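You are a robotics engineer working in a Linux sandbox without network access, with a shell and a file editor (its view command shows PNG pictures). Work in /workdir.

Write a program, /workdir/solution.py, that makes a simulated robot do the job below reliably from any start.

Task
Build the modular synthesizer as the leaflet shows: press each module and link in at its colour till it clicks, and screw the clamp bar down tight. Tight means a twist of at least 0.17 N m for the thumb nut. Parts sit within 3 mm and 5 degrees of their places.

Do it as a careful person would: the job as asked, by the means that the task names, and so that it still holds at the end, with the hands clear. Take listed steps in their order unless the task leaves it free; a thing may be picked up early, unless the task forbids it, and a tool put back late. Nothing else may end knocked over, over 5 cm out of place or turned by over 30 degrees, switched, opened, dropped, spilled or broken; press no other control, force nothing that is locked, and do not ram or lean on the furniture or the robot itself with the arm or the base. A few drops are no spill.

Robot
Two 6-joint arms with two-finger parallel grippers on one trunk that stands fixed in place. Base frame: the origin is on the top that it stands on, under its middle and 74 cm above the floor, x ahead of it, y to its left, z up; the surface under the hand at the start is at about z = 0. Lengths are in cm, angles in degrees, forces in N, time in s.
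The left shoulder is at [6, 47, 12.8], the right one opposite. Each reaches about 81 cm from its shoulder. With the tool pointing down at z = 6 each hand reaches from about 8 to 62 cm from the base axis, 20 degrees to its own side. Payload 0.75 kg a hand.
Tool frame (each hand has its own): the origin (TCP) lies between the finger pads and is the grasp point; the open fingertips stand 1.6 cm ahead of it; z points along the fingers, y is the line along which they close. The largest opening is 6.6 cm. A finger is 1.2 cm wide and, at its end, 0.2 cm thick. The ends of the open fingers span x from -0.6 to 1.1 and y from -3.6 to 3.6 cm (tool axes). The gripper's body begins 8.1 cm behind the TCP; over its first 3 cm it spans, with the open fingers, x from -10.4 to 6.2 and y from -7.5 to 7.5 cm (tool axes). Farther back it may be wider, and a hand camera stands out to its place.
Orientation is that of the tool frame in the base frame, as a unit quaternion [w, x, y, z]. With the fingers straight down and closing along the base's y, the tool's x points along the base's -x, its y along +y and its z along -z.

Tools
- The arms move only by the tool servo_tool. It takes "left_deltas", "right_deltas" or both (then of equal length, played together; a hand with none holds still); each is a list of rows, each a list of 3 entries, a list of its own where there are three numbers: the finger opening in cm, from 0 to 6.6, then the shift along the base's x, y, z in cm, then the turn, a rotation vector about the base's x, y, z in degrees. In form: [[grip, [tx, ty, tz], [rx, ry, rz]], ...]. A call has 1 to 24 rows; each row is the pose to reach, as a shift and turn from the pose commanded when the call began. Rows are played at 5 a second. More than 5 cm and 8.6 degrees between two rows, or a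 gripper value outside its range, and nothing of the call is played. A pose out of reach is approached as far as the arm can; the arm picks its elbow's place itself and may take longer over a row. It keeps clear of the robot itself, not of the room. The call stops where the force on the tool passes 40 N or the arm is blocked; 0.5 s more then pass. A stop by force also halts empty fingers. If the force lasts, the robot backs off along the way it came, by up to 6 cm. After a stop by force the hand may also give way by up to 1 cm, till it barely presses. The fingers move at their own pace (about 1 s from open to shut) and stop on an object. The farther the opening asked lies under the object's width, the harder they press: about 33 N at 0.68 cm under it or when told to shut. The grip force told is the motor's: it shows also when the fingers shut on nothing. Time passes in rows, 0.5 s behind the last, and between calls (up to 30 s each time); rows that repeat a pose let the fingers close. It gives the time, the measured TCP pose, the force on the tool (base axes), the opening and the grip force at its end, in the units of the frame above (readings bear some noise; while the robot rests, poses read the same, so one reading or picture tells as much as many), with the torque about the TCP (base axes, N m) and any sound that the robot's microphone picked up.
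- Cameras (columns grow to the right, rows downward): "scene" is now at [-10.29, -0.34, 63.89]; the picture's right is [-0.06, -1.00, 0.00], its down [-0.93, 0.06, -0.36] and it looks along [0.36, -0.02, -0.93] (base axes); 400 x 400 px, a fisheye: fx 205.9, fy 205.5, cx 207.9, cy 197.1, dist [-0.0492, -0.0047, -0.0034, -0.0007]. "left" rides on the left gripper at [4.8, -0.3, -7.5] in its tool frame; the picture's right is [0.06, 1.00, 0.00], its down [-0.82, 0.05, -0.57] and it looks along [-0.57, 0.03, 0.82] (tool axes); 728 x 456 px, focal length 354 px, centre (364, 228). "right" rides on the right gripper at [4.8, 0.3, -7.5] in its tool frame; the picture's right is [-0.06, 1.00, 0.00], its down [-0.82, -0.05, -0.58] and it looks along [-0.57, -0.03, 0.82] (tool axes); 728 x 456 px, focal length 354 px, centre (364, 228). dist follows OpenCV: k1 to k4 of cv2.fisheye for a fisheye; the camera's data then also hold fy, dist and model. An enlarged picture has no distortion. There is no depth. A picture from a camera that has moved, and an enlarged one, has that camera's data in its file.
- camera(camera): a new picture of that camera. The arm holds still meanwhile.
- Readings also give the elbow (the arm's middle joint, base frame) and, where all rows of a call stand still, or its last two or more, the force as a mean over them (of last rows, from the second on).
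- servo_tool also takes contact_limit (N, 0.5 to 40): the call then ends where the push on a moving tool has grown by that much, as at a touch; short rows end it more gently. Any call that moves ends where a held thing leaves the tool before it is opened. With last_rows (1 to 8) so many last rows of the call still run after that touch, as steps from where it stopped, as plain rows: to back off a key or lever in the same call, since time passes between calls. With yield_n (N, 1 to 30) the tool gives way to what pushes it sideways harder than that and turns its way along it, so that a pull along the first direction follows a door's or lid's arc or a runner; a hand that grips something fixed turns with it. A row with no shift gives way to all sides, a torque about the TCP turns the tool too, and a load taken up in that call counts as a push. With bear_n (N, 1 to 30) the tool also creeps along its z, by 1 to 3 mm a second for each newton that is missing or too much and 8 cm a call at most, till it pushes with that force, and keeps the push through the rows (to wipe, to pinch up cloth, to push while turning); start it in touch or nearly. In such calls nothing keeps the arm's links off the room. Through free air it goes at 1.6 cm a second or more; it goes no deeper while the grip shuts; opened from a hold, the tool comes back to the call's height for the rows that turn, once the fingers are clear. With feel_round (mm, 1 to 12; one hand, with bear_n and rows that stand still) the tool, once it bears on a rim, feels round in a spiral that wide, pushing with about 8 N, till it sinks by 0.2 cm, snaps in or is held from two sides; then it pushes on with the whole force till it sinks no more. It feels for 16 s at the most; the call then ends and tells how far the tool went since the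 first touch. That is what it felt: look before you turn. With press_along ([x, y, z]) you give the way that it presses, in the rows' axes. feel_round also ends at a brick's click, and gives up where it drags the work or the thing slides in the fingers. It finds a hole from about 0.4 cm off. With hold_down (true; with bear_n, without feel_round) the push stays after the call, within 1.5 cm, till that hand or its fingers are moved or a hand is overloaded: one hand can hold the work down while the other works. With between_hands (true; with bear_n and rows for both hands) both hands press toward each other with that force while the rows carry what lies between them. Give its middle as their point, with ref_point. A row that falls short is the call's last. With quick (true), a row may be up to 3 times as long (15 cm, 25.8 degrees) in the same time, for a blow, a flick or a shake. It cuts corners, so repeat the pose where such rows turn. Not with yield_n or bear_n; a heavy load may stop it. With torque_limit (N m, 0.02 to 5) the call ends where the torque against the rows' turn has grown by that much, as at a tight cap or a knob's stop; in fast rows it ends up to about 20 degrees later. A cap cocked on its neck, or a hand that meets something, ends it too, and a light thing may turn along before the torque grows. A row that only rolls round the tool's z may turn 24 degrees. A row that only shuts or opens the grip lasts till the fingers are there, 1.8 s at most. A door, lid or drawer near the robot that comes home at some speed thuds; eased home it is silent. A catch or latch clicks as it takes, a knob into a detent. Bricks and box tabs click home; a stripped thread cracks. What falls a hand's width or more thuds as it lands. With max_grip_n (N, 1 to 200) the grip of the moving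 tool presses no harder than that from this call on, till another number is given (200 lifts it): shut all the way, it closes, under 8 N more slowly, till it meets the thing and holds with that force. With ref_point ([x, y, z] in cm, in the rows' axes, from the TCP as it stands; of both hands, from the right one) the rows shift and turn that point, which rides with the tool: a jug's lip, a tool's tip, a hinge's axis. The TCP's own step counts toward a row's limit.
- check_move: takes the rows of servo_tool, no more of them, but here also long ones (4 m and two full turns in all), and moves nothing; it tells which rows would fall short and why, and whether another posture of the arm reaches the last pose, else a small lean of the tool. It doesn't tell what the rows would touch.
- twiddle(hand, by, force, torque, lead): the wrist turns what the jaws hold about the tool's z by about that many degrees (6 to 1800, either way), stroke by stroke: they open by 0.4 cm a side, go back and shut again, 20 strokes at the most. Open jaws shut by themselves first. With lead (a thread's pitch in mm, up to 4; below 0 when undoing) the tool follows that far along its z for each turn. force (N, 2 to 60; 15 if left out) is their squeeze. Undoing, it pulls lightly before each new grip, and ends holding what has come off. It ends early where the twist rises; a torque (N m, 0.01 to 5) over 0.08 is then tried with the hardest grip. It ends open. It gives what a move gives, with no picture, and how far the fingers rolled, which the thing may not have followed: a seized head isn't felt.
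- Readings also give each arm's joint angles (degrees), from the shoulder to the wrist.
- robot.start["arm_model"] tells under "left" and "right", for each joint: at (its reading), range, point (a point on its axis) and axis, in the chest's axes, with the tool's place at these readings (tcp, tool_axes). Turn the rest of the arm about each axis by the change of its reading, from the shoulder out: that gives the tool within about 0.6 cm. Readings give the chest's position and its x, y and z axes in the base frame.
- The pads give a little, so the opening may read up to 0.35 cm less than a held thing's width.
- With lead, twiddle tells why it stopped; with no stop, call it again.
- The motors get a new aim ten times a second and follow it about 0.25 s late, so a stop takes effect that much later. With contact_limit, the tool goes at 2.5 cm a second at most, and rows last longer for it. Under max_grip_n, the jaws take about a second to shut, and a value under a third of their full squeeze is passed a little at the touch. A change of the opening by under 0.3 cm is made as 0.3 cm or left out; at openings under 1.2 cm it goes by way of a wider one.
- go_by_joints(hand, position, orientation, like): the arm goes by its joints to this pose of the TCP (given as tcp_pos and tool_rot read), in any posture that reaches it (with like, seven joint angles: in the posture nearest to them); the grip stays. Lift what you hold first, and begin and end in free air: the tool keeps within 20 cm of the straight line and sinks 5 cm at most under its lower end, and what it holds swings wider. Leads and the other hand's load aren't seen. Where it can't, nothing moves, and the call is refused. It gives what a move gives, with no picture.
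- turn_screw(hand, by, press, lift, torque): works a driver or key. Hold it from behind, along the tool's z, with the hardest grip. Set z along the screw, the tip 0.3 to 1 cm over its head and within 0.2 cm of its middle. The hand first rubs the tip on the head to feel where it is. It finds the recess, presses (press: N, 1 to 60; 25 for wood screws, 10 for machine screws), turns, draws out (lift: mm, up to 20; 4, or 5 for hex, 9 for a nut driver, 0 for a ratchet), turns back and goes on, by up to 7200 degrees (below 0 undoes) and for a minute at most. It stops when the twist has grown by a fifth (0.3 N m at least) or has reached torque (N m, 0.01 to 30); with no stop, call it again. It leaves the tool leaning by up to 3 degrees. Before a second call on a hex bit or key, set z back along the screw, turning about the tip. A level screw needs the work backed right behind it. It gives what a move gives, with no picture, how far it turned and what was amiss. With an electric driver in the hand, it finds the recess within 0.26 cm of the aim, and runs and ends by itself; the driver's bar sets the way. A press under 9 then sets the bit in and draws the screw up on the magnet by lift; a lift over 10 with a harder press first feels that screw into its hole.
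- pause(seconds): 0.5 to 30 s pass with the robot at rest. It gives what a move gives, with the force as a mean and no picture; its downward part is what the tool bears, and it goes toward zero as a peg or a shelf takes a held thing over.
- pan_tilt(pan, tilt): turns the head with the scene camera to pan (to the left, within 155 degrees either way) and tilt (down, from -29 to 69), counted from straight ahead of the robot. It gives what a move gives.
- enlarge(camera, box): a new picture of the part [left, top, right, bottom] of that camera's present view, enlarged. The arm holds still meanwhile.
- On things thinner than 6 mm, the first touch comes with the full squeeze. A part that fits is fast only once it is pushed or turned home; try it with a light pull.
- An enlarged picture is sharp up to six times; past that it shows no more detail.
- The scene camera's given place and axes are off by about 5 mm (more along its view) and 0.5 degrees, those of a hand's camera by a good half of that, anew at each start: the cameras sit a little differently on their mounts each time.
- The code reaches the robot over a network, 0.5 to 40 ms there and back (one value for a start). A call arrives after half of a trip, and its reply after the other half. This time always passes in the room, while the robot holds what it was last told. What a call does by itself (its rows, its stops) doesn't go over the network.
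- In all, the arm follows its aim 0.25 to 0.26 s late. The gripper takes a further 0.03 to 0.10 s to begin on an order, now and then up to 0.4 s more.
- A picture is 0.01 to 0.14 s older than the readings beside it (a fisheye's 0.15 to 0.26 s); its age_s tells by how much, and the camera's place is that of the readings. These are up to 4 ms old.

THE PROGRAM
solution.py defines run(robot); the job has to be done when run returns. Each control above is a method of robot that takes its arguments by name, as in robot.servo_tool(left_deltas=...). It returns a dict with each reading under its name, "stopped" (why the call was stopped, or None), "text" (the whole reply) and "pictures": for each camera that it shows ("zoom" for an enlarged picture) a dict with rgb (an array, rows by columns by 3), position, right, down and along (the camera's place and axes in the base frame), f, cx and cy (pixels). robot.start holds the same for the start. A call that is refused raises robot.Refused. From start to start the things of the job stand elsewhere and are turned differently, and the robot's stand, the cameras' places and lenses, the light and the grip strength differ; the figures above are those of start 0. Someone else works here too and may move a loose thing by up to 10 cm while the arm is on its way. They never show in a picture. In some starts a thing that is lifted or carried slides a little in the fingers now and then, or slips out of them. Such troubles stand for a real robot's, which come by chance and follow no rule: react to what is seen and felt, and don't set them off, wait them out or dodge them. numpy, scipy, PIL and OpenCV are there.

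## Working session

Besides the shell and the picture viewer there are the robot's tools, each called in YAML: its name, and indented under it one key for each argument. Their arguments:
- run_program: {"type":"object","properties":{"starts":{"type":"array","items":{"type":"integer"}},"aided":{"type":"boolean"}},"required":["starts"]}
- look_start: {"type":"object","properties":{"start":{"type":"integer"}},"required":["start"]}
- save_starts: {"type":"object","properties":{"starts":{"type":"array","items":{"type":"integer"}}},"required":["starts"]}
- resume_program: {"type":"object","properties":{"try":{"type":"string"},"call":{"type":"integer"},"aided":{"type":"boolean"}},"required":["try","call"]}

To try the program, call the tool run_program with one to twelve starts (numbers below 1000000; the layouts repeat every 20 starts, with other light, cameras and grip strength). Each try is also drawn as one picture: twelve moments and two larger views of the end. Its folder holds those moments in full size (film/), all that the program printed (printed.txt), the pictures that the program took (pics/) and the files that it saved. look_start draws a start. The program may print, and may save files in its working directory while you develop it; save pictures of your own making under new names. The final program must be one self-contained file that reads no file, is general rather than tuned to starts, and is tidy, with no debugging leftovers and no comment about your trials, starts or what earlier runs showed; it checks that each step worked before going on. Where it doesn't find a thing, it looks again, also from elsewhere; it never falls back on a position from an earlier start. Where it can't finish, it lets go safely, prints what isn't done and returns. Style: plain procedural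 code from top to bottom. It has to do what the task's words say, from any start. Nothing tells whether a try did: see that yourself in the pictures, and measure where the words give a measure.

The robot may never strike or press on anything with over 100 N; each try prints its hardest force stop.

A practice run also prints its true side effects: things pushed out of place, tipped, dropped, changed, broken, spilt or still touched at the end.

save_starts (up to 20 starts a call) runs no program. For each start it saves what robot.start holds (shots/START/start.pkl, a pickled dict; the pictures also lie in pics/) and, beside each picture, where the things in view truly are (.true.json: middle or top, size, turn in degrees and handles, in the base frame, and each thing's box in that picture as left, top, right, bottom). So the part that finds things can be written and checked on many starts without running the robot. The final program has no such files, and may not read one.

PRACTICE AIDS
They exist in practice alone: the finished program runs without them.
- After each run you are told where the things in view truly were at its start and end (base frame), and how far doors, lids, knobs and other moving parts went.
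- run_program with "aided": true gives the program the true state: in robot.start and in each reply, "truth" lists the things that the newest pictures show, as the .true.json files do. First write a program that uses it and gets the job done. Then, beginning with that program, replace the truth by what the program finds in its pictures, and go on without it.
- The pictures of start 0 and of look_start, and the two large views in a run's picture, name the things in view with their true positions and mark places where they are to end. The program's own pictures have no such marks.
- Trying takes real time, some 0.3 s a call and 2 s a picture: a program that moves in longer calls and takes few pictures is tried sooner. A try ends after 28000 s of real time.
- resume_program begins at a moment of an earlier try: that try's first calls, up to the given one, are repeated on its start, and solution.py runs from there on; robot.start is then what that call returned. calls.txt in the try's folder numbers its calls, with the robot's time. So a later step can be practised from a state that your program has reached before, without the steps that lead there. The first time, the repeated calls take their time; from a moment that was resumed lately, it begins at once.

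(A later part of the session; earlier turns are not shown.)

```bash
cd /workdir; cat dev/a_geom.py dev/a2_parts.py dev/e_move.py
```

```text
import contextlib
import itertools
from types import SimpleNamespace

import cv2
import numpy as np
from scipy.linalg import block_diag
from scipy.spatial import ConvexHull
from scipy.spatial.transform import Rotation

# ---------------------------------------------------------------- poses (4 x 4, cm and degrees)

UP = np.array([0.0, 0.0, 1.0])


def turn(x=0.0, y=0.0, z=0.0):
    """Pose that turns by this rotation vector."""
    pose = np.eye(4)
    pose[:3, :3] = cv2.Rodrigues(np.radians([x, y, z]))[0]
    return pose


def shift(x=0.0, y=0.0, z=0.0):
    pose = np.eye(4)
    pose[:3, 3] = x, y, z
    return pose


def inverse(pose):
    back = np.eye(4)
    back[:3, :3] = pose[:3, :3].T
    back[:3, 3] = -pose[:3, :3].T @ pose[:3, 3]
    return back


def apply(pose, points):
    return np.asarray(points, float) @ pose[:3, :3].T + pose[:3, 3]


def gap(start, goal):
    """Shift and rotation vector, in base axes, that lead from one pose to another."""
    spin = Rotation.from_matrix(goal[:3, :3] @ start[:3, :3].T).as_rotvec(degrees=True)
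    return np.concatenate([goal[:3, 3] - start[:3, 3], spin])


def moved(pose, step):
    """The pose after a step as gap() gives it."""
    new = turn(*step[3:]) @ pose
    new[:3, 3] = pose[:3, 3] + step[:3]
    return new


def spreads(across, up, tilt, yaw):
    """Covariance of a pose from its spreads: sideways and upward, in tilt and in yaw."""
    return np.diag(np.square([across, across, up, tilt, tilt, yaw], dtype=float))


def size(vector):
    return float(np.linalg.norm(vector))


def unit(vectors):
    return vectors / np.maximum(np.linalg.norm(vectors, axis=-1, keepdims=True), 1e-9)


def heading(vector):
    return float(np.degrees(np.arctan2(vector[1], vector[0])))


def angle(a, b):
    return float(np.degrees(np.arccos(np.clip(unit(a) @ unit(b), -1, 1))))


# ---------------------------------------------------------------- shapes made of convex solids

def block(x, y, z, bevel=0.0):
    """Corners of a box given by its three ranges."""
    corners = np.array(list(itertools.product(x, y, z)), float)
    if not bevel:
        return corners
    inward = np.sign(corners.mean(0) - corners) * bevel
    return np.concatenate([corners + inward * keep for keep in 1 - np.eye(3)])


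def lathe(x, y, *rings, sides=20):
    """Corners of an upright round solid given by (radius, height) rings."""
    around = np.arange(sides) * 2 * np.pi / sides
    return np.concatenate([np.stack([x + r * np.cos(around), y + r * np.sin(around), np.full(sides, z)], 1)
                           for r, z in rings])


def both(half, middle=0.0):
    return middle - half, middle + half


def shape(solids):
    """Faces and edges of a list of (colour, corners)."""
    faces, ends, normals, owner, first = [], [], [], [], 0
    for index, (_, corners) in enumerate(solids):
        hull = ConvexHull(corners)
        faces.append(np.unique(hull.equations.round(6), axis=0))
        for a, k in itertools.product(range(len(hull.simplices)), range(3)):
            b = hull.neighbors[a, k]
            if a < b and hull.equations[a, :3] @ hull.equations[b, :3] < 0.99999:
                ends.append(first + np.delete(hull.simplices[a], k))
                normals.append(hull.equations[[a, b], :3])
                owner.append(index)
        first += len(corners)
    corners = np.concatenate([c for _, c in solids])
    middles = np.array([c.mean(0) for _, c in solids])
    radii = np.array([np.linalg.norm(c - c.mean(0), axis=1).max() for _, c in solids])
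    return SimpleNamespace(colours=[colour for colour, _ in solids], faces=faces, corners=corners, middles=middles,
                           radii=radii, ends=np.array(ends), normals=np.array(normals), owner=np.array(owner),
                           planes=np.concatenate(faces), firsts=np.cumsum([0] + [len(f) for f in faces[:-1]]),
                           low=corners.min(0), high=corners.max(0))


def cloud(solids, spacing):
    """Points all over the surface of a list of (colour, corners), the outermost corners among them."""
    points = []
    for _, corners in solids:
        for triangle in corners[ConvexHull(corners).simplices]:
            count = int(1.5 * np.linalg.norm(triangle - triangle[[1, 2, 0]], axis=1).max() / spacing) + 1
            shares = [(i, j, count - i - j) for i in range(count + 1) for j in range(count + 1 - i)]
            points.append(np.array(shares) / count @ triangle)
    points = np.concatenate(points)
    points = points[np.argsort(-np.linalg.norm(points - points.mean(0), axis=1), kind="stable")]
    return points[np.unique(np.floor(points / spacing), axis=0, return_index=True)[1]]


def clearance(things, points, far=3.0):
    """Each point's distance from the nearest solid, negative inside one; distances end at far."""
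    room = np.full(len(points), far)
    for thing in things:
        form, local = thing.shape, (points - thing.pose[:3, 3]) @ thing.pose[:3, :3]
        near = np.flatnonzero(((local > form.low - far) & (local < form.high + far)).all(1))
        if len(near):
            over = form.planes[:, :3] @ local[near].T + form.planes[:, 3:]
            room[near] = np.minimum(room[near], np.maximum.reduceat(over, form.firsts).min(0))
    return room


def cast(things, origin, rays):
    """For each unit ray: the distance to the nearest solid, its thing's index and its own."""
    depth = np.full(len(rays), np.inf)
    hit_thing, hit_solid = np.full(len(rays), -1), np.full(len(rays), -1)
    for index, thing in enumerate(things):
        start, ways = apply(inverse(thing.pose), origin), rays @ thing.pose[:3, :3]
        to_middle = thing.shape.middles - start
        near = (to_middle ** 2).sum(1) - (ways @ to_middle.T) ** 2 < thing.shape.radii ** 2
        for solid in np.flatnonzero(near.any(0)):
            chosen, faces = np.flatnonzero(near[:, solid]), thing.shape.faces[solid]
            slope = ways[chosen] @ faces[:, :3].T
            reach = -(faces[:, :3] @ start + faces[:, 3]) / np.where(np.abs(slope) < 1e-9, 1e-9, slope)
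            enter = np.where(slope <= -1e-9, reach, -np.inf).max(1)
            leave = np.where(slope > -1e-9, reach, np.inf).min(1)
            better = (enter < leave) & (enter > 0) & (enter < depth[chosen])
            chosen = chosen[better]
            depth[chosen], hit_thing[chosen], hit_solid[chosen] = enter[better], index, solid
    return depth, hit_thing, hit_solid

# ---------------------------------------------------------------- the kit

# The leaflet's order, which is also that of the bays, with the colours of each module's two jacks and its knobs' places.
MODULES = {"orange": (("black", "red"), (0,)), "purple": (("red", "yellow"), (-0.9, 0.9)),
           "white": (("yellow", "blue"), (0,)), "pink": (("blue", "black"), (-0.9, 0.9))}
LINKS = ("blue", "yellow", "red")
BOARD_TOP, CASE_TOP, PANEL, BODY, JACK_TOP, JACK_ROW, PITCH = 1.1, 4.2, 0.3, 3.4, 1.1, -4.7, 3.7
STUD_X, STUD_Y, STUD_TOP, BAR_HEIGHT, PIN = 9.0, 5.7, 2.55, 0.9, 0.8


def module_solids(colour):
    """Origin: the middle of the panel's underside; the jacks lie toward -y."""
    solids = [(colour, block(both(1.8), both(6.4), (0, PANEL))),
              ("tin", np.concatenate([block(both(1.62), both(4.8), (0.4 - BODY, 0)),
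                                      block(both(1.22), both(4.58), (-BODY,))])),
              ("black", block(both(0.59), both(1.49), (1.2, 2.6), 0.1))]
    jacks, knobs = MODULES[colour]
    for side, jack in zip((-1, 1), jacks):
        solids += [(jack, lathe(0.9 * side, JACK_ROW, (0.58, PANEL), (0.58, JACK_TOP))),
                   ("any", block(both(0.47), both(0.2, 1.18 * side), (PANEL, 1.2)))]
    return solids + [("black", lathe(x, 3.4, (0.54, PANEL), (0.54, JACK_TOP))) for x in knobs]


def case_solids():
    """Origin: the middle of its top; the colour labels lie toward -y."""
    solids = [("black", block(both(7.5), (-7, -4.9), (-3.9, 0))), ("black", block(both(7.5), (4.9, 7), (-3.9, 0))),
              ("black", block(both(7.5), both(4.9), (-3.9, -3.42))), ("green", block(both(7.5), both(2.5), (-3.42, -BODY)))]
    for side in (-1, 1):
        solids += [("wood", block((7.5 * side, 10.3 * side), both(7), (-3.9, 0), 0.09)),
                   ("steel", lathe(STUD_X * side, STUD_Y, (0.29, 0), (0.29, 2.2), (0.12, STUD_TOP), sides=12)),
                   ("steel", lathe(STUD_X * side, STUD_Y, (0.56, 0), (0.56, PANEL)))]
    for bay, colour in enumerate(MODULES):
        x = (bay - 1.5) * PITCH
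        solids += [(colour, block(both(1.52, x), (-6.95, -5.02), (0, 0.01))),
                   (colour, block(both(1.52, x), (-7.01, -7), (-1.3, -0.28))),
                   ("brass", block(both(0.41, x), both(1.5), (-BODY, -3.39)))]
    solids.append(("hidden", block(both(9.5), both(6.2), (-CASE_TOP, -3.9))))
    return solids + [("hidden", block(both(0.15, k * PITCH), both(4.9), (-BODY, -0.05))) for k in range(-2, 3)]


def link_solids(colour):
    """Origin: between the roots of the pins, which point down."""
    pins = [("brass", lathe(x, 0, (0.08, -PIN), (0.2, 0.2 - PIN), (0.2, 0), sides=8)) for x in both(0.95)]
    return [(colour, block(both(1.5), both(0.6), (0, 1.8), 0.15))] + pins


def nut_solids():
    """Origin: the middle of its underside."""
    return [("brass", lathe(0, 0, (1.26, 0.5), (1.26, 1.5), (1.2, 1.55))), ("brass", lathe(0, 0, (0.74, 0), (0.74, 0.5))),
            *(("hole", lathe(0, 0, (r, z - 0.005), (r, z + 0.005), sides=12)) for r, z in ((0.4, 0), (0.3, 1.55)))]


def bar_solids():
    """Origin: the middle of its underside."""
    holes = [("hole", lathe(x, 0, (0.4, z - 0.005), (0.4, z + 0.005))) for x in both(STUD_X) for z in (0, BAR_HEIGHT)]
    return [("steel", block(both(10.08), both(0.7), (0, BAR_HEIGHT)))] + holes


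def board_solids():
    """Origin: the middle of its underside. It bears three pairs of sockets and two rests for the bar."""
    sockets = [("white", lathe(x + side, -8.5, (0.59, BOARD_TOP), (0.59, 1.9))) for x in (-27, -20.5, -14) for side in both(0.95)]
    rests = [("white", block(both(0.4, x), both(0.95, -10), (BOARD_TOP, 1.9))) for x in (15.5, 25.5)]
    return [("green", block(both(32.76), both(12.26), (BOARD_TOP - 0.01, BOARD_TOP))),
            ("table", block(both(33), both(12.5), (0, BOARD_TOP - 0.01)))] + sockets + rests


def leaflet_solids():
    """A tent of card; origin: the middle of its footprint."""
    return [("white", np.concatenate([block(both(21), both(9.65), (0,)), block(both(21), both(0.1), (26.5,))]))]


def stand_solids():
    """The robot's own mast and the feet of its arms, in the base frame."""
    mast = np.concatenate([lathe(0, 0, (3.6, 0), sides=8), lathe(-11, 0, (4.5, 50), sides=8)])
    solids = [lathe(0, 0, (5.4, 0), (5.4, 1), (4, 7), sides=12), mast]
    for y in both(47):
        solids += [lathe(6, y, (11, 0), (11, 1.2), sides=12), lathe(6, y, (8, 0), (10, 7), (10, 13), (7.5, 17), sides=12)]
    return [("hidden", corners) for corners in solids]


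def finger_solids(sections, width, colour="hidden"):
    """Both fingers at this opening, in the tool frame, from sections given as (z, range of x, range of y)."""
    corners = np.concatenate([block(x, np.add(y, width / 2), (z,)) for z, x, y in sections])
    return [(colour, corners * [1, side, 1]) for side in (-1, 1)]


# A finger's bulk, what it may hide from its camera, and its tip as that camera sees it.
FINGER = ((1.6, (-0.3, 0.9), (0, 0.25)), (-5.0, (-2.4, 3.0), (0.2, 2.5)), (-8.1, (-3.0, 3.1), (0.3, 3.2)))
FINGER_SHADE = ((1.75, (-0.35, 1.1), (-0.1, 0.4)), (-4.6, (-2.6, 3.2), (0.1, 2.8)), (-6.6, (-3.1, 3.3), (0.1, 2.9)))
FINGER_TIP = ((1.6, (-0.15, 0.87), (0.03, 0.1)), (-1.5, (-1.78, 1.36), (0.62, 2.02)))
HAND_BODY = [("hidden", corners) for corners in (
    block(both(3.5), both(7.5), (-11, -8.1), 0.6), block(both(3.2), both(3), (-23, -11), 0.6),
    block((-10.5, -3), both(2.3), (-14, -8.1), 0.5), block((3, 6.2), both(1.6), (-10.5, -7.2), 0.5))]

# How a part rests on a level surface, and how many of these ways, from the first on, are usual.
RESTS = {
    "case": [np.eye(4)],
    "module": [np.eye(4), turn(y=86.5), turn(y=-86.5)],
    "link": [turn(x=90), np.eye(4), turn(x=180), turn(y=90)],
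    "nut": [np.eye(4), turn(x=180), turn(x=90), turn(x=44)],
    "bar": [np.eye(4), turn(x=90)],
}
USUAL = {"case": 1, "module": 3, "link": 2, "nut": 2, "bar": 1}
MIDDLES = {"case": (0, 0, -2), "module": (0, 0, -0.4), "link": (0, 0, 0.7), "nut": (0, 0, 0.9), "bar": (0, 0, 0.45)}

# Turns that leave a part looking the same.
ALIKE = {
    "case": [np.eye(4)],
    "module": [np.eye(4)],
    "link": [np.eye(4), turn(z=180)],
    "nut": [turn(z=yaw) for yaw in range(0, 360, 15)],
    "bar": [turn(z=yaw) @ flip for yaw in (0, 180) for flip in (np.eye(4), shift(z=BAR_HEIGHT) @ turn(x=180))],
}
# Turns that leave a part looking much the same, but the wrong way round.
END_FOR_END = {"module": turn(z=180), "nut": shift(z=2.05) @ turn(x=180)}


def new_thing(name, kind, solids, pose=None):
    thing = SimpleNamespace(name=name, kind=kind, solids=solids, shape=shape(solids), pose=pose, seat=None, fitted=False,
                            was_home=False, match=0.0, sighted=0, likeness=0.0)
    if kind in MIDDLES:
        thing.span = size(thing.shape.high - thing.shape.low)
        thing.skin = cloud(solids, np.clip(thing.span / 16, 0.3, 0.9))
    return thing


def middle(thing):
    return apply(thing.pose, MIDDLES[thing.kind])


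def resting(thing, rest, yaw, spot):
    """The pose of a part that rests this way with its middle over a spot of a level surface."""
    pose = turn(z=yaw) @ rest @ shift(*np.negative(MIDDLES[thing.kind]))
    return shift(spot[0], spot[1], spot[2] - apply(pose, thing.shape.corners)[:, 2].min()) @ pose

# ---------------------------------------------------------------- moving

OPEN = 6.6
ROWS = 12
STIFFNESS = np.array([50, 260, 230, 30, 70, 11])  # of the joints, in N m a radian
BODY_SKIN = cloud(HAND_BODY, 1.6)
FINGER_SKIN = np.concatenate([points[(points[:, 2] > low) & (points[:, 2] <= high)]
                              for low, high, spacing in ((0.3, 2, 0.15), (-1.5, 0.3, 0.4), (-9, -1.5, 1.1))
                              for points in [cloud(finger_solids(FINGER, 0.02), spacing)]])


class Mishap(Exception):
    """A step that didn't work out and has to be begun anew."""


def take(world, reply):
    """Note the readings of a reply."""
    for arm in world.arms:
        if f"{arm.name}_tcp_pos" in reply:
            read = shift(*reply[f"{arm.name}_tcp_pos"])
            read[:3, :3] = Rotation.from_quat(np.roll(reply[f"{arm.name}_tool_rot"], -1)).as_matrix()
            arm.joints, arm.width = solve(arm, read), reply[f"{arm.name}_width"]
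            arm.force = np.array(reply.get(f"{arm.name}_mean force") or reply[f"{arm.name}_contact_force"])
            arm.torque, arm.pose = np.array(reply[f"{arm.name}_ft_torque"]), pose_at(arm, arm.joints)
            if arm.load:
                arm.load.pose = arm.pose @ arm.carried
    heard = reply.get("text", "").partition("heard:")[2].split("\n")[0]
    world.popped |= "pop" in heard
    world.clicked = "click" in heard or "snap" in heard or (world.clicked and "pop" not in heard)
    return reply


def play(world, arm, path, touching=False, ease=1.0):
    """Lead the joints through these angles, each ahead by its friction; tells whether the arm was stopped.

    The command keeps its lead over the aim. Afterwards the aim follows the readings, unless the arm is touching something.
    """
    for first in range(0, len(path), ROWS):
        steps, last, way, start = [np.zeros(6)], arm.aim, arm.way, forward(arm, arm.command)
        for joints in path[first:first + ROWS]:
            moving = (np.abs(joints - last) > 0.06) & (ease > 0)
            arm.way, last = np.where(moving, np.sign(joints - last), arm.way), np.where(moving, joints, last)
            command = arm.command + joints - arm.aim + ease * (arm.way - way) * friction(arm, joints)
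            step = gap(start, forward(arm, command))
            count = int(max(size((step - steps[-1])[:3]) / 4.8, size((step - steps[-1])[3:]) / 8.2)) + 1
            steps += list(np.linspace(steps[-1], step, count + 1)[1:])
        rows = [[float(arm.grip), step[:3].tolist(), step[3:].tolist()] for step in steps[1:]]
        reply = take(world, world.robot.servo_tool(**{f"{arm.name}_deltas": rows}))
        if reply["stopped"] or "out of reach" in reply["text"]:
            arm.aim, arm.command, arm.way = arm.joints, arm.joints, np.zeros(6)
            return True
        trust = 0.0 if touching else 0.7 if len(path) < 4 else 1.0
        arm.aim, arm.command = joints + trust * (arm.joints - joints), command
    return False


def renew_command(world, arm):
    """A stop leaves the commanded pose uncertain; ordering it outright makes it known again."""
    pose = forward(arm, arm.command)
    orientation = np.roll(Rotation.from_matrix(pose[:3, :3]).as_quat(), 1)
    with contextlib.suppress(world.robot.Refused):
        take(world, world.robot.go_by_joints(hand=arm.name, position=pose[:3, 3].tolist(), orientation=orientation.tolist(),
                                             like=np.insert(arm.command, 2, 0).tolist()))
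    arm.aim = arm.joints


def slacken(world, arm):
    """Take back the command's lead for friction, so that the arm doesn't pull at what the fingers hold."""
    goal = arm.aim
    arm.aim, arm.way = goal + arm.way * friction(arm, goal), np.zeros(6)
    play(world, arm, [goal], touching=True, ease=0.0)


def friction(arm, joints):
    """By how many degrees each joint trails its command; the shoulder's share grows with the arm's reach."""
    reach = size((links(arm, joints)[4][:3, 3] - arm.shoulder)[:2])
    return np.array([0.22, 0.014 * reach, 0.22, 0.12, 0.15, 0.2])


def divide(arm, corners, stride):
    """Steps from one set of joint angles to the next, over which the tool goes about a stride and turns little."""
    path = []
    for start, end in zip(corners, corners[1:]):
        poses = [forward(arm, start + (end - start) * share) for share in np.linspace(0, 1, 9)]
        steps = np.array([gap(*pair) for pair in zip(poses, poses[1:])])
        count = 8 * max(np.linalg.norm(steps[:, :3], axis=1).max() / stride, np.linalg.norm(steps[:, 3:], axis=1).max() / 6)
        path += list(np.linspace(start, end, int(count) + 2)[1:])
    return path


def straight(world, arm, goal, stride=1.2, **options):
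    """Move the tool along a line."""
    start = pose_at(arm, arm.aim)
    step = gap(start, goal)
    count = int(max(size(step[:3]) / stride, size(step[3:]) / 5)) + 1
    path = [joints_for(arm, moved(start, step * (k + 1) / count)) for k in range(count)]
    if not np.isfinite(strain(np.array(path), -3)).all():
        raise Mishap(f"the {arm.name} hand can't reach that far")
    return play(world, arm, path + path[-1:], **options)


def off_by(arm, goal):
    """How far the fingertips are from a goal; the height counts by half, and a degree like 0.7 mm."""
    step = gap(arm.pose, goal)
    return max(size(step[:2]), abs(step[2]) / 2, 0.07 * size(step[3:]))


def settle(world, arm, goal, within_cm=0.1, tries=6):
    """Move along a line through free air and correct till the readings agree."""
    for attempt in range(tries):
        if off_by(arm, goal) < within_cm:
            return
        if straight(world, arm, goal, ease=0.8 ** attempt):
            raise Mishap(f"the {arm.name} hand was stopped")
    if off_by(arm, goal) > 0.5:
        raise Mishap(f"the {arm.name} hand didn't get there")


def lower(world, arm, tool, start, end, firmly_under=-np.inf, enough=-np.inf):
    """Sink from one height over a tool pose to another, or till something holds the tool up; tells the height reached."""
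    for height in np.linspace(start, end, int((start - end) / 0.35) + 2)[1:]:
        stopped = straight(world, arm, shift(z=height) @ tool, touching=True)
        reached = arm.pose[2, 3] - tool[2, 3]
        pushing = arm.force[2] > (12.0 if reached < firmly_under else 7.5)
        if stopped or reached < enough or reached - height > (0.35 if pushing else 1.3):
            break
    if reached > height:
        straight(world, arm, shift(z=reached) @ tool, touching=True, ease=0.0)
    return reached


def bear_down(world, arm, tool, force):
    """Aim the soft joints so far past a tool pose that they push straight down with this force."""
    joints = joints_for(arm, shift(z=arm.pose[2, 3] - tool[2, 3]) @ tool)
    torques = np.degrees(jacobian(arm, joints)[2]) / 100 * -force
    return play(world, arm, [joints + np.degrees(torques / STIFFNESS)] * 2, touching=True, ease=0.0)


def fingers(world, arm, opening, touching=False):
    arm.grip = float(np.clip(opening, 0, OPEN))
    play(world, arm, [arm.aim] * 3, touching)


def hand_skin(width):
    """Points on the hand at this opening, and the distance that each should keep."""
    points = np.concatenate([FINGER_SKIN + np.sign(FINGER_SKIN) * (0, width / 2, 0), BODY_SKIN])
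    return points, 0.08 + 0.06 * np.linalg.norm(np.maximum(np.abs(points - (0, 0, 1.6)) - (1, width / 2 + 0.5, 1), 0), axis=1)


def load_skin(arm):
    """The same for a hand together with what it holds."""
    points, margins = hand_skin(arm.width)
    return np.concatenate([points, apply(arm.carried, arm.load.skin)]), np.append(margins, [0.2] * len(arm.load.skin))


def room(things, arm, pose, skin):
    """By how much the hand and the forearm keep more than their distance from these things."""
    frames = links(arm, solve(arm, pose))
    points = np.concatenate([apply(pose, skin[0]), np.linspace(frames[2][:3, 3], frames[4][:3, 3], 8)])
    return (clearance(things, points, 6.0) - np.append(skin[1], [5.0] * 8)).min()


def travel(world, arm, goal):
    """Take the hand, with what it holds, to a pose by a way that keeps clear of everything."""
    things, start, end = standing(world), arm.aim, joints_for(arm, goal)
    if not np.isfinite(strain(end, -3)):
        raise Mishap(f"the {arm.name} hand can't reach that far")
    skin = load_skin(arm) if arm.load else hand_skin(max(arm.width, arm.grip))
    ends = [room(things, arm, pose_at(arm, joints), skin) for joints in (start, end)]
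    best = (-np.inf, None)
    for up, tuck in ((0, 0), (8, 0), (16, 6), (14, 22), (28, 14), (36, 36), (52, 50)):
        lift = np.array([0, -up, tuck, 0, 0, 0])
        corners = [start, np.clip(start + lift, LOW, HIGH), np.clip(end + lift, LOW, HIGH), end] if up else [start, end]
        path = divide(arm, corners, 3.0)
        due = np.minimum(np.minimum(ends[0] + 0.5 * np.arange(len(path)), ends[1] + 0.5 * np.arange(len(path))[::-1]), 2.5)
        rooms = np.array([room(things, arm, pose_at(arm, joints), skin) for joints in path])
        best = max(best, ((rooms - due).min(), path, rooms.min()), key=lambda entry: entry[0])
        if best[0] > -0.1:
            break
    if best[2] < min(*ends, 0) - 0.3:
        raise Mishap(f"no clear way for the {arm.name} hand")
    if play(world, arm, best[1] + best[1][-1:]):
        raise Mishap(f"the {arm.name} hand was stopped on its way")


def park(world, arm, x=24):
    """Take a hand aside, out of the other's way and out of the head camera's view."""
    goal = shift(x, 1.22 * arm.shoulder[1], 30) @ DOWN
    if off_by(arm, goal) > 3:
        travel(world, arm, goal)


def call_up(world, arm):
    """Only one hand works at a time."""
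    for other in world.arms:
        if other is not arm:
            park(world, other)
```

```bash
cd /workdir; cat dev/d_find.py dev/f_look.py
```

```text
# ---------------------------------------------------------------- finding the parts

GRID = 0.2
PLAN_X, PLAN_Y = np.arange(0, 52, GRID), np.arange(-60, 60, GRID)
# kind: the least area of a patch of its colour and the height at which such patches lie
PATCH = {"case": (25, 2.5), "module": (0.8, 2.8), "bar": (8, 1.5), "link": (1.2, 1.0), "nut": (1.8, 1.2)}


def stitch(pictures, f=800.0):
    """Enlargements from one standpoint share their image plane: join them into one picture."""
    spans = np.array([[(np.array(corner) - (p["cx"], p["cy"])) / p["f"] for corner in ((0, 0), p["rgb"].shape[1::-1])]
                      for p in pictures]) * f
    low, extent = spans[:, 0].min(0), tuple(np.ceil(np.ptp(spans.reshape(-1, 2), axis=0)).astype(int))
    total, weight = 0.0, 1e-30
    for picture, span in zip(pictures, spans):
        zoom = f / picture["f"]
        warp = np.column_stack([np.eye(2) * zoom, span[0] - low + (zoom - 1) / 2])
        fade = np.outer(*(np.bartlett(n) ** 4 for n in picture["rgb"].shape[:2]))[..., None]
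        layer = cv2.warpAffine(np.dstack([picture["rgb"] * fade, fade]), warp, extent)
        total, weight = total + layer[..., :3], weight + layer[..., 3:]
    return {**pictures[-1], "rgb": np.rint(total / weight).astype(np.uint8), "f": f, "cx": -low[0], "cy": -low[1]}


def opened(mask, width):
    return cv2.morphologyEx(mask.astype(np.uint8), cv2.MORPH_OPEN, np.ones((width, width), np.uint8))


def plan_patches(view, mask, height, width, least):
    """Patches of a view's mask as seen from above, for things at this height: the (x, y) of their cells."""
    x, y = np.meshgrid(PLAN_X, PLAN_Y, indexing="ij")
    pixels = to_pixels(view, np.dstack([x, y, np.full(x.shape, height)])).astype(np.float32)
    plan = opened(cv2.remap(mask.astype(np.uint8), pixels, None, cv2.INTER_NEAREST), int(width / GRID))
    count, labels, stats, _ = cv2.connectedComponentsWithStats(plan)
    return [np.float32(np.argwhere(labels == k) * GRID + (PLAN_X[0], PLAN_Y[0]))
            for k in range(1, count) if stats[k, 4] * GRID ** 2 >= least]


def silhouette(view, things, grow, only=None):
    """Where these things show, or only their solids of one colour."""
    mask = np.zeros(view.rgb.shape[:2], np.uint8)
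    for thing in things:
        for corners in (corners for colour, corners in thing.solids if only in (None, colour)):
            cv2.fillConvexPoly(mask, cv2.convexHull(to_pixels(view, apply(thing.pose, corners)).astype(np.int32)), 1)
    return cv2.dilate(mask, np.ones((grow, grow), np.uint8)) > 0


def standing(world, but=None):
    """All that has a known place, except for what a hand holds and what has become one with the case."""
    away = [but, *(arm.load for arm in world.arms)]
    return [thing for thing in (world.table, world.board, world.leaflet, world.stand, *world.clutter, *world.parts)
            if thing.pose is not None and not thing.fitted and not any(thing is other for other in away)]


def doubt_of(thing):
    """How far a thing may be from where it was last seen."""
    return spreads(*{"board": (0.1, 0.02, 0.05, 0.2), "case": (0.15, 0.003, 0.02, 0.5)}.get(thing.kind, (0.4, 0.15, 4, 5)))


def land(world, thing, eye):
    """One view leaves the distance open: slide a thing along the line of sight till it lies on what is under it."""
    way, skin = unit(eye - middle(thing)), apply(thing.pose, thing.skin)
    if thing.kind == "link":
        skin = skin[thing.skin[:, 2] >= 0]
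    others, travel = standing(world, thing), -2.0 - skin[:, 2].min()
    for _ in range(40):
        points = skin + travel * way
        room = min(clearance(others[:2], points).min(), clearance(others[2:], points).min() + 0.35)
        if room > -0.03:
            break
        travel += max(-room, 0.04) * 1.1
    thing.pose = shift(*travel * way) @ thing.pose


def merit(world, view, thing):
    """Worth of a fit: the outline points that matched, less a share for the others, times the colours' agreement."""
    sunk = apply(thing.pose, thing.shape.corners)[:, 2].min() < floor(world, middle(thing)) - 0.5 and thing.kind == "link"
    thing.likeness = likeness(view, standing(world), thing)
    return thing.sighted * (thing.match - 0.3) * thing.likeness * (0.3 if sunk else 1.0)


def floor(world, spot):
    """The height of the table or the board at a spot."""
    x, y, _ = np.abs(apply(inverse(world.board.pose), spot))
    return BOARD_TOP if x < world.board.shape.high[0] and y < world.board.shape.high[1] else 0.0


def nudge(world, view, thing, radius, twist):
    """Shift and turn a thing over the level to where its outline suits the view best; tells how well it does."""
    edge, spot = outline(view, standing(world), [thing], 4.0), middle(thing)
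    if len(edge.owner) < 10:
        return 0.0
    scale = view.f / size(camera_of(view)[:3, 3] - spot)
    steps = np.linspace(-radius, radius, 2 * int(np.clip(radius * 5, 2, 9)) + 1)
    turns = np.linspace(-twist, twist, 2 * int(np.ceil(twist * thing.span / 100)) + 1)
    changes = np.repeat([shift(*spot) @ turn(z=yaw) @ shift(*-spot) for yaw in turns], len(steps) ** 2, axis=0)
    changes[:, :2, 3] += np.tile(list(itertools.product(steps, steps)), (len(turns), 1))
    scores = rate(view, edge, changes, max(2.5, 0.6 * (steps[1] - steps[0]) * scale), 120)
    thing.pose = changes[scores.argmax()] @ thing.pose
    return scores.max()


def hunt(world, view, thing, spot, radius, rests):
    """Try these ways for a part to lie about a spot; it is left at the pose that suits the view best."""
    trials, results, eye = [], [], camera_of(view)[:3, 3]
    for rank, rest in enumerate(rests):
        rated = []
        for yaw in range(0, 20 if thing.kind == "nut" and abs(rest[2, 2]) > 0.99 else 360, 20):
            thing.pose = resting(thing, rest, yaw, spot)
            rated.append((nudge(world, view, thing, radius, 7), thing.pose))
        trials += [(score, pose, rank) for score, pose in sorted(rated, key=lambda entry: -entry[0])[:3]]
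    for _, thing.pose, rank in sorted(trials, key=lambda entry: -entry[0])[:8]:
        wide = spreads(1, 0.02, 0.1, 8) if thing.kind == "case" else spreads(1, 0.4, 10, 10)
        fit([view], standing(world), [thing], [(thing, wide)], (9, 5, 3))
        if thing.kind != "case":
            land(world, thing, eye)
        fit([view], standing(world), [thing], [(thing, doubt_of(thing))], (3,))
        results.append((merit(world, view, thing) * (1.0 if rank < USUAL[thing.kind] else 0.8), thing.pose, thing.sighted, thing.match, thing.likeness))
    best, thing.pose, thing.sighted, thing.match, thing.likeness = max(results, key=lambda entry: entry[0])
    return best


def askew(part):
    """The ways for a part to rest, and to lean on something."""
    tilts = {"case": (), "nut": ((22, 0),), "bar": ((0, 12),)}.get(part.kind, ((28, 0), (-28, 0), (0, 25), (0, -25)))
    rests = RESTS[part.kind]
    return rests + [turn(*tilt) @ rest for rest in rests[:{"module": 3, "nut": 2}.get(part.kind, 1)] for tilt in tilts]


def seen_well(thing):
    return thing.sighted >= 10 and thing.match > 0.5 and thing.likeness > 0.4


def spots_of(world, view, part, thorough):
    """Places where patches of a part's colours show that nothing else explains, the likeliest first."""
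    others, colours = standing(world, part), [part.shape.colours[0]]
    free = ~silhouette(view, [t for t in others[2:] if not (thorough and t.kind == "case")], 3)
    free &= ~silhouette(view, [t for t in others if t.kind == "case"], 5, colours[0])
    if part.kind == "case":
        colours += [other.shape.colours[0] for other in world.parts if other.fitted]
    own = (view.layers[[LAYERS[colour] for colour in colours]].max(0) > 0.5) & free
    masks = [own] + [(view.layers[LAYERS["steel"]] > 0.5) & free] * (part.kind == "module")
    eye, (least, height), own_pixels, spots = camera_of(view)[:3, 3], PATCH[part.kind], np.argwhere(own)[:, ::-1], []
    for mask in masks:
        if part.kind == "case":
            mask = cv2.morphologyEx(opened(mask, 7), cv2.MORPH_CLOSE, np.ones((25, 25), np.uint8))
        _, labels, stats, centres = cv2.connectedComponentsWithStats(opened(mask, 3))
        rays = to_rays(view, centres[1:])
        for ray, depth, centre, count in zip(rays, cast(others, eye, rays)[0], centres[1:], stats[1:, 4]):
            scale = view.f / depth / (ray @ camera_of(view)[:3, 2]) ** 1.5
            if np.isfinite(depth) and least / (2 if thorough else 1) < count / scale ** 2 < part.span ** 2:
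                spot = eye + ray * (depth + height / ray[2]) - height * UP
                if PLAN_X[0] < spot[0] < PLAN_X[-1] and PLAN_Y[0] < spot[1] < PLAN_Y[-1]:
                    near = (np.linalg.norm(own_pixels - centre, axis=1) < 0.55 * part.span * scale).sum()
                    spots.append((np.sqrt(count * near) / scale ** 2, spot))
    return [spot for weight, spot in sorted(spots, key=lambda entry: -entry[0]) if weight > 0]


def find_part(world, view, part):
    """Search a whole view for a part: first lying as usual, then also askew or on the case."""
    results = [(0.0, None, False)]
    for thorough, rests in ((False, RESTS[part.kind]), (True, askew(part))):
        for spot in spots_of(world, view, part, thorough)[:6]:
            worth = hunt(world, view, part, spot, 0.4 + 0.2 * part.span, rests)
            if part.sighted >= 10 and min(part.match, part.likeness) > 0.38:
                results.append((worth, part.pose, seen_well(part)))
            if part.match > 0.7 and part.likeness > 0.65:
                break
        _, part.pose, sure = max(results, key=lambda entry: entry[0])
        if sure:
            break
    return part.pose is not None


def relief(view, nut_pose):
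    """How sharply the brightness changes across the top of a nut: that is smooth, unlike the side with the hub."""
    rings = np.array([lathe(0, 0, (radius, 1.55), sides=36) for radius in np.arange(0.45, 1.06, 0.1)])
    pixels = to_pixels(view, apply(nut_pose, rings)).astype(np.float32)
    bright = cv2.remap(np.log(view.rgb.mean(2) + 10), pixels, None, cv2.INTER_LINEAR)
    return float(np.median(np.abs(np.diff(bright, axis=0)).max(0)))


def tell_ends(world, view, part):
    """Turn a module or nut end for end if its jacks and knobs, or its hub, ask for that; False if they don't show."""
    if part.kind not in END_FOR_END:
        return True
    rival, eye = part.pose @ END_FOR_END[part.kind], camera_of(view)[:3, 3]
    facing = part.pose[:3, 2] @ unit(eye - middle(part))
    if part.kind == "nut" and abs(facing) > 0.5:
        verdict = np.sign(facing) * np.log(0.2 / max(relief(view, part.pose if facing > 0 else rival), 0.02)) / 3
    else:
        verdict = favour(view, standing(world), part, rival)
    if verdict < 0:
        part.pose = rival
        land(world, part, eye)
        fit([view], standing(world), [part], [(part, doubt_of(part))], (5, 3))
    return abs(verdict) > 0.15


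def find_board(world, view):
    """Place the board, which also corrects the head camera's pose, and the leaflet that stands behind it."""
    board, leaflet = world.board, world.leaflet
    found = plan_patches(view, view.layers[LAYERS["green"]] > 0.5, BOARD_TOP, 1.6, 40)
    if not found:
        return False
    centre, sides, yaw = cv2.minAreaRect(np.concatenate(found))
    board.pose = shift(*centre) @ turn(z=(yaw + 90 * (sides[0] < sides[1])) % 180 - 180)
    free = [(board, spreads(2, 0.01, 0.01, 3)), (view.body, spreads(0.4, 0.5, 0.4, 0.4))]
    fit([view], standing(world), [board], free, (14, 8, 4))
    leaflet.pose = board.pose @ shift(y=board.shape.high[1] + leaflet.shape.high[1] + 0.9)
    changes = np.array([shift(*board.pose[:3, 0] * step) for step in np.arange(-20, 20, 0.25)])
    leaflet.pose = changes[rate(view, outline(view, standing(world), [leaflet]), changes).argmax()] @ leaflet.pose
    return board.match > 0.25


def find_clutter(world, view):
    """Large patches on the table that are no part of the kit count as heaps to keep clear of."""
    world.clutter = []
    bare = np.max([view.layers[LAYERS[name]] for name in ("table", "white", "black", "green")], axis=0) > 0.3
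    for cells in plan_patches(view, ~bare & ~silhouette(view, standing(world)[1:], 9), 1.5, 2.6, 70):
        hull, centre = cv2.convexHull(cells)[:, 0], cells.mean(0)
        hull = cv2.approxPolyDP(hull, 0.5, True)[:, 0]
        rings = [np.column_stack([centre + (hull - centre) * part, np.full(len(hull), z)]) for part, z in ((1, 0), (0.92, 4), (0.5, 9))]
        world.clutter.append(new_thing("heap", "heap", [("any", np.concatenate(rings))], np.eye(4)))

# ---------------------------------------------------------------- looking

# Spreads of an arm's errors: at the start, and by how much they change over a long move.
ERRORS_AT_START = np.array([1.2, 0.5, 0.6, 3.0, 1.3, 2.0, 0.7, 0.7, 0.3])
ERRORS_DRIFT = np.array([0.15, 0.15, 0.15, 0.4, 0.35, 0.3, 0.12, 0.12, 0.08])


def camera_pose(picture):
    pose = shift(*picture["position"])
    pose[:3, :3] = Rotation.from_matrix(np.column_stack([picture[axis] for axis in ("right", "down", "along")])).as_matrix()
    return pose


def enlarge_scene(world, point, half):
    """An enlargement of the head camera's picture about a point."""
    lens = world.head.lens
    x, y, z = apply(inverse(world.head.pose), point)
    slant = np.arctan2(np.hypot(x, y), z)
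    slant *= 1 + sum(k * slant ** (2 * n + 2) for n, k in enumerate(lens["dist"]))
    spot = unit(np.array([x, y])) * slant * (lens["f"], lens["fy"]) + (lens["cx"], lens["cy"])
    spot = np.clip(spot, half, np.array(lens["rgb"].shape[1::-1]) - half)
    return world.robot.enlarge(camera="scene", box=[*(spot - half).tolist(), *(spot + half).tolist()])["pictures"]["zoom"]


def aim_head(world, pan, tilt):
    take(world, world.robot.pan_tilt(pan=pan, tilt=tilt))
    take(world, world.robot.pause(seconds=0.5))
    world.head.lens = world.robot.camera(camera="scene")["pictures"]["scene"]
    world.head.pose = camera_pose(world.head.lens)


def survey(world, aside=24):
    """A view of the whole table from the head, with the hands out of the way."""
    for arm in world.arms:
        park(world, arm, aside)
    picture = stitch([enlarge_scene(world, (x, y, 0), 54) for x in (37, 13) for y in (31, -1, -33)])
    world.head.tint = colour_cast(picture["rgb"], world.head.tint)
    return develop(picture, world.head, np.eye(4), world.head.tint)


def hand_view(world, arm):
    picture = take(world, world.robot.camera(camera=arm.name))["pictures"][arm.name]
    arm.tint = colour_cast(picture["rgb"], arm.tint)
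    view = develop(picture, arm, arm.mount, arm.tint)
    view.riders = [(shape(finger_solids(FINGER_SHADE, arm.width)), np.eye(4))]
    return view


def find_mount(world, arm):
    """The open fingertips show where the camera truly sits on the hand."""
    roots = finger_solids(((-1.0, (-2, 2), (0.3, 2.2)), (-3.0, (-3, 2), (0.3, 3))), arm.width)
    tips = new_thing("fingers", "fingers", finger_solids(FINGER_TIP, arm.width, "hole") + roots, np.eye(4))
    view, camera = hand_view(world, arm), SimpleNamespace(pose=arm.mount)
    view.body, view.mount, view.riders = camera, np.eye(4), []
    changes = np.array([shift(*step) for step in itertools.product(np.arange(-1, 1.01, 0.12), repeat=3)])
    camera.pose = inverse(changes[rate(view, outline(view, [], [tips]), changes).argmax()]) @ camera.pose
    fit([view], [], [tips], [(camera, spreads(0.3, 0.3, 0.3, 0.3))], (8, 4, 3), [arm.mount])
    if tips.match > 0.7:
        arm.mount = camera.pose
    return tips.match > 0.7


def in_view(world, view):
    things = [thing for thing in standing(world) if thing.kind in MIDDLES or thing is world.board]
    for thing in things:
        thing.sighted, thing.match = len(outline(view, standing(world), [thing]).owner), 0.0
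    return [thing for thing in things if thing.sighted >= 12]


def register(world, arm, view, focus):
    """Fit the hand and the things in its view to each other, and learn the arm's errors from that."""
    way = np.abs(arm.joints - arm.looked_at).max()
    arm.doubt, arm.looked_at = arm.doubt + np.diag(ERRORS_DRIFT ** 2) * np.clip(way / 30, 0.15, 1), arm.joints
    effect = np.column_stack([jacobian(arm, arm.joints), np.eye(6)[:, :3]])
    doubt, expected, wanted = effect @ arm.doubt @ effect.T, arm.pose, in_view(world, view)
    if not wanted:
        return False
    before = [thing.pose for thing in wanted]
    swivel(view, standing(world), wanted, np.clip(2.5 * np.sqrt(np.trace(doubt[3:, 3:])), 1.8, 9))
    left = fit([view], standing(world), wanted, [(arm, doubt)] + [(thing, doubt_of(thing)) for thing in wanted],
               (12, 7, 4, 3), [expected] + before)[:6, :6]
    for thing, pose in zip(wanted, before):
        if thing.match < 0.35 or not (thing is focus or thing is world.case):
            thing.pose = pose
    good = sum(thing.sighted * thing.match for thing in wanted) > 0.35 * sum(thing.sighted for thing in wanted)
    if good:
        gain, seen = arm.doubt @ effect.T @ np.linalg.inv(doubt), arm.pose
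        for _ in range(2):
            arm.errors = arm.errors + gain @ gap(pose_at(arm, arm.joints), seen)
        arm.doubt = arm.doubt - gain @ (doubt - left) @ gain.T
    arm.pose = pose_at(arm, arm.joints)
    return good


def look(world, arm, focus=None):
    """Take a picture with a hand's camera and bring up to date how it holds its load, where it is and what it sees."""
    view, load = hand_view(world, arm), arm.load
    if load:
        axes = block_diag(arm.pose[:3, :3], arm.pose[:3, :3])
        doubt = axes @ np.diag(np.square([0.25, 0.1, 0.25, 2, 6, 2])) @ axes.T
        fit([view], standing(world), [load], [(load, doubt)], (14, 8, 4, 3))
        load.likeness = likeness(view, standing(world), load)
        arm.carried = inverse(arm.pose) @ load.pose
        view.riders.append((load.shape, arm.carried))
    view.good = register(world, arm, view, focus)
    if load:
        load.pose = arm.pose @ arm.carried
    return view


def misjudged(world, arm):
    """By how much the head camera sees the load lie aside of where its hand takes it to be, reckoned from the case."""
    load, case, head, believed = arm.load, world.case, SimpleNamespace(pose=world.head.pose), arm.load.pose
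    view = develop(enlarge_scene(world, (middle(load) + middle(case)) / 2, 40), head, np.eye(4), world.head.tint)
    things = standing(world) + [SimpleNamespace(shape=shape(HAND_BODY + finger_solids(FINGER_SHADE, arm.width)), pose=arm.pose)]
    fit([view], things + [load], [case], [(head, spreads(0.3, 0.3, 0.3, 0.3))], (12, 7, 4))
    if case.sighted > 150 and case.match < 0.25:
        raise Mishap("the case isn't where it was")
    fit([view], things, [case, load], [(head, spreads(0.1, 0.1, 0.1, 0.1)), (load, spreads(0.25, 0.04, 0.4, 0.5))], (9, 5, 3))
    miss, load.pose = gap(believed, load.pose)[:3] * (1, 1, 0), believed
    return miss * (load.sighted > 20 and load.match > 0.5 and case.sighted > 60 and case.match > 0.4)


def viewpoints(world, arm, point, distance):
    """Poses from which a hand's camera has a point in plain view, the easiest first."""
    sight = turn(y=-19)[:3, 2]
    poses = np.array([shift(*point) @ turn(z=yaw) @ turn(y=lean) @ DOWN @ shift(*-(arm.mount[:3, 3] + sight * distance))
                      for yaw in range(0, 360, 30) for lean in (-24, -10, 5, 20, 40)])
    joints, eyes = joints_for(arm, poses), (poses @ arm.mount)[:, :3, 3]
    slants = np.degrees(np.arccos(unit(eyes - point)[:, 2]))
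    costs = strain(joints, 5) + ((slants - 28) / 15) ** 2 + np.abs(joints - arm.joints).max(1) / 200
    things, skin = standing(world), hand_skin(OPEN)
    big = [thing for thing in things if thing.kind not in MIDDLES or size(middle(thing) - point) > 2]
    for index in np.argsort(costs)[:np.isfinite(costs).sum()]:
        if (cast(big, eyes[index], unit(point - eyes[index])[None])[0][0] > distance - 2
                and room(things, arm, poses[index], skin) > 0.8):
            yield poses[index]


def look_at(world, point, distance, skip=0, arms=None, focus=None):
    """Look at a point with the nearer hand that can; skip passes over the easiest viewpoints."""
    for arm in arms or sorted(world.arms, key=lambda arm: size(arm.shoulder - point)):
        poses = list(itertools.islice(viewpoints(world, arm, point, distance), skip + 1))
        if poses:
            call_up(world, arm)
            if arm.grip < OPEN:
                fingers(world, arm, OPEN)
            travel(world, arm, poses[-1])
            return look(world, arm, focus)
    raise Mishap("neither hand can get a view")


def inspect(world, part):
    """Take a close look at a loose part and settle how it lies; False if it isn't about where it was."""
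    spot, glimpsed = middle(part), False
    for attempt in range(4):
        view = look_at(world, spot, 13 + 0.7 * part.span, 4 * attempt, focus=part)
        plain = tell_ends(world, view, part)
        known = (merit(world, view, part), part.pose, part.sighted, part.match, part.likeness)
        if part.kind in ("link", "nut") or not seen_well(part):
            under = np.append(middle(part)[:2], apply(part.pose, part.shape.corners)[:, 2].min())
            if hunt(world, view, part, under, 0.8, askew(part)) < 1.05 * known[0] or not seen_well(part):
                _, part.pose, part.sighted, part.match, part.likeness = known
            plain = tell_ends(world, view, part)
        glimpsed |= seen_well(part)
        if (seen_well(part) and plain) or (attempt and not glimpsed):
            break
    return glimpsed


def review(world, view):
    """Find anew, in a view from the head, whatever isn't where it was last seen."""
    lost = []
    for part in world.parts:
        if part.fitted or any(arm.load is part for arm in world.arms):
            continue
        known = part.pose
        if known is not None:
            fit([view], standing(world), [part], [(part, doubt_of(part))])
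            merit(world, view, part)
            part.pose = known
        if known is None or (part.sighted >= 10 and part.match + part.likeness < 0.8):
            lost.append((part, known))
            part.pose = known if part is world.case else None
    for part, known in lost:
        if not find_part(world, view, part) and part is world.case:
            part.pose = known


def locate(world, part):
    """Find a loose part: where it was last seen, else anywhere on the table."""
    for aside in (None, 24, 4):
        if aside:
            part.pose = None
            review(world, survey(world, aside))
        if part.pose is not None and inspect(world, part):
            return
    part.pose = None
    raise Mishap("it can't be found")
```

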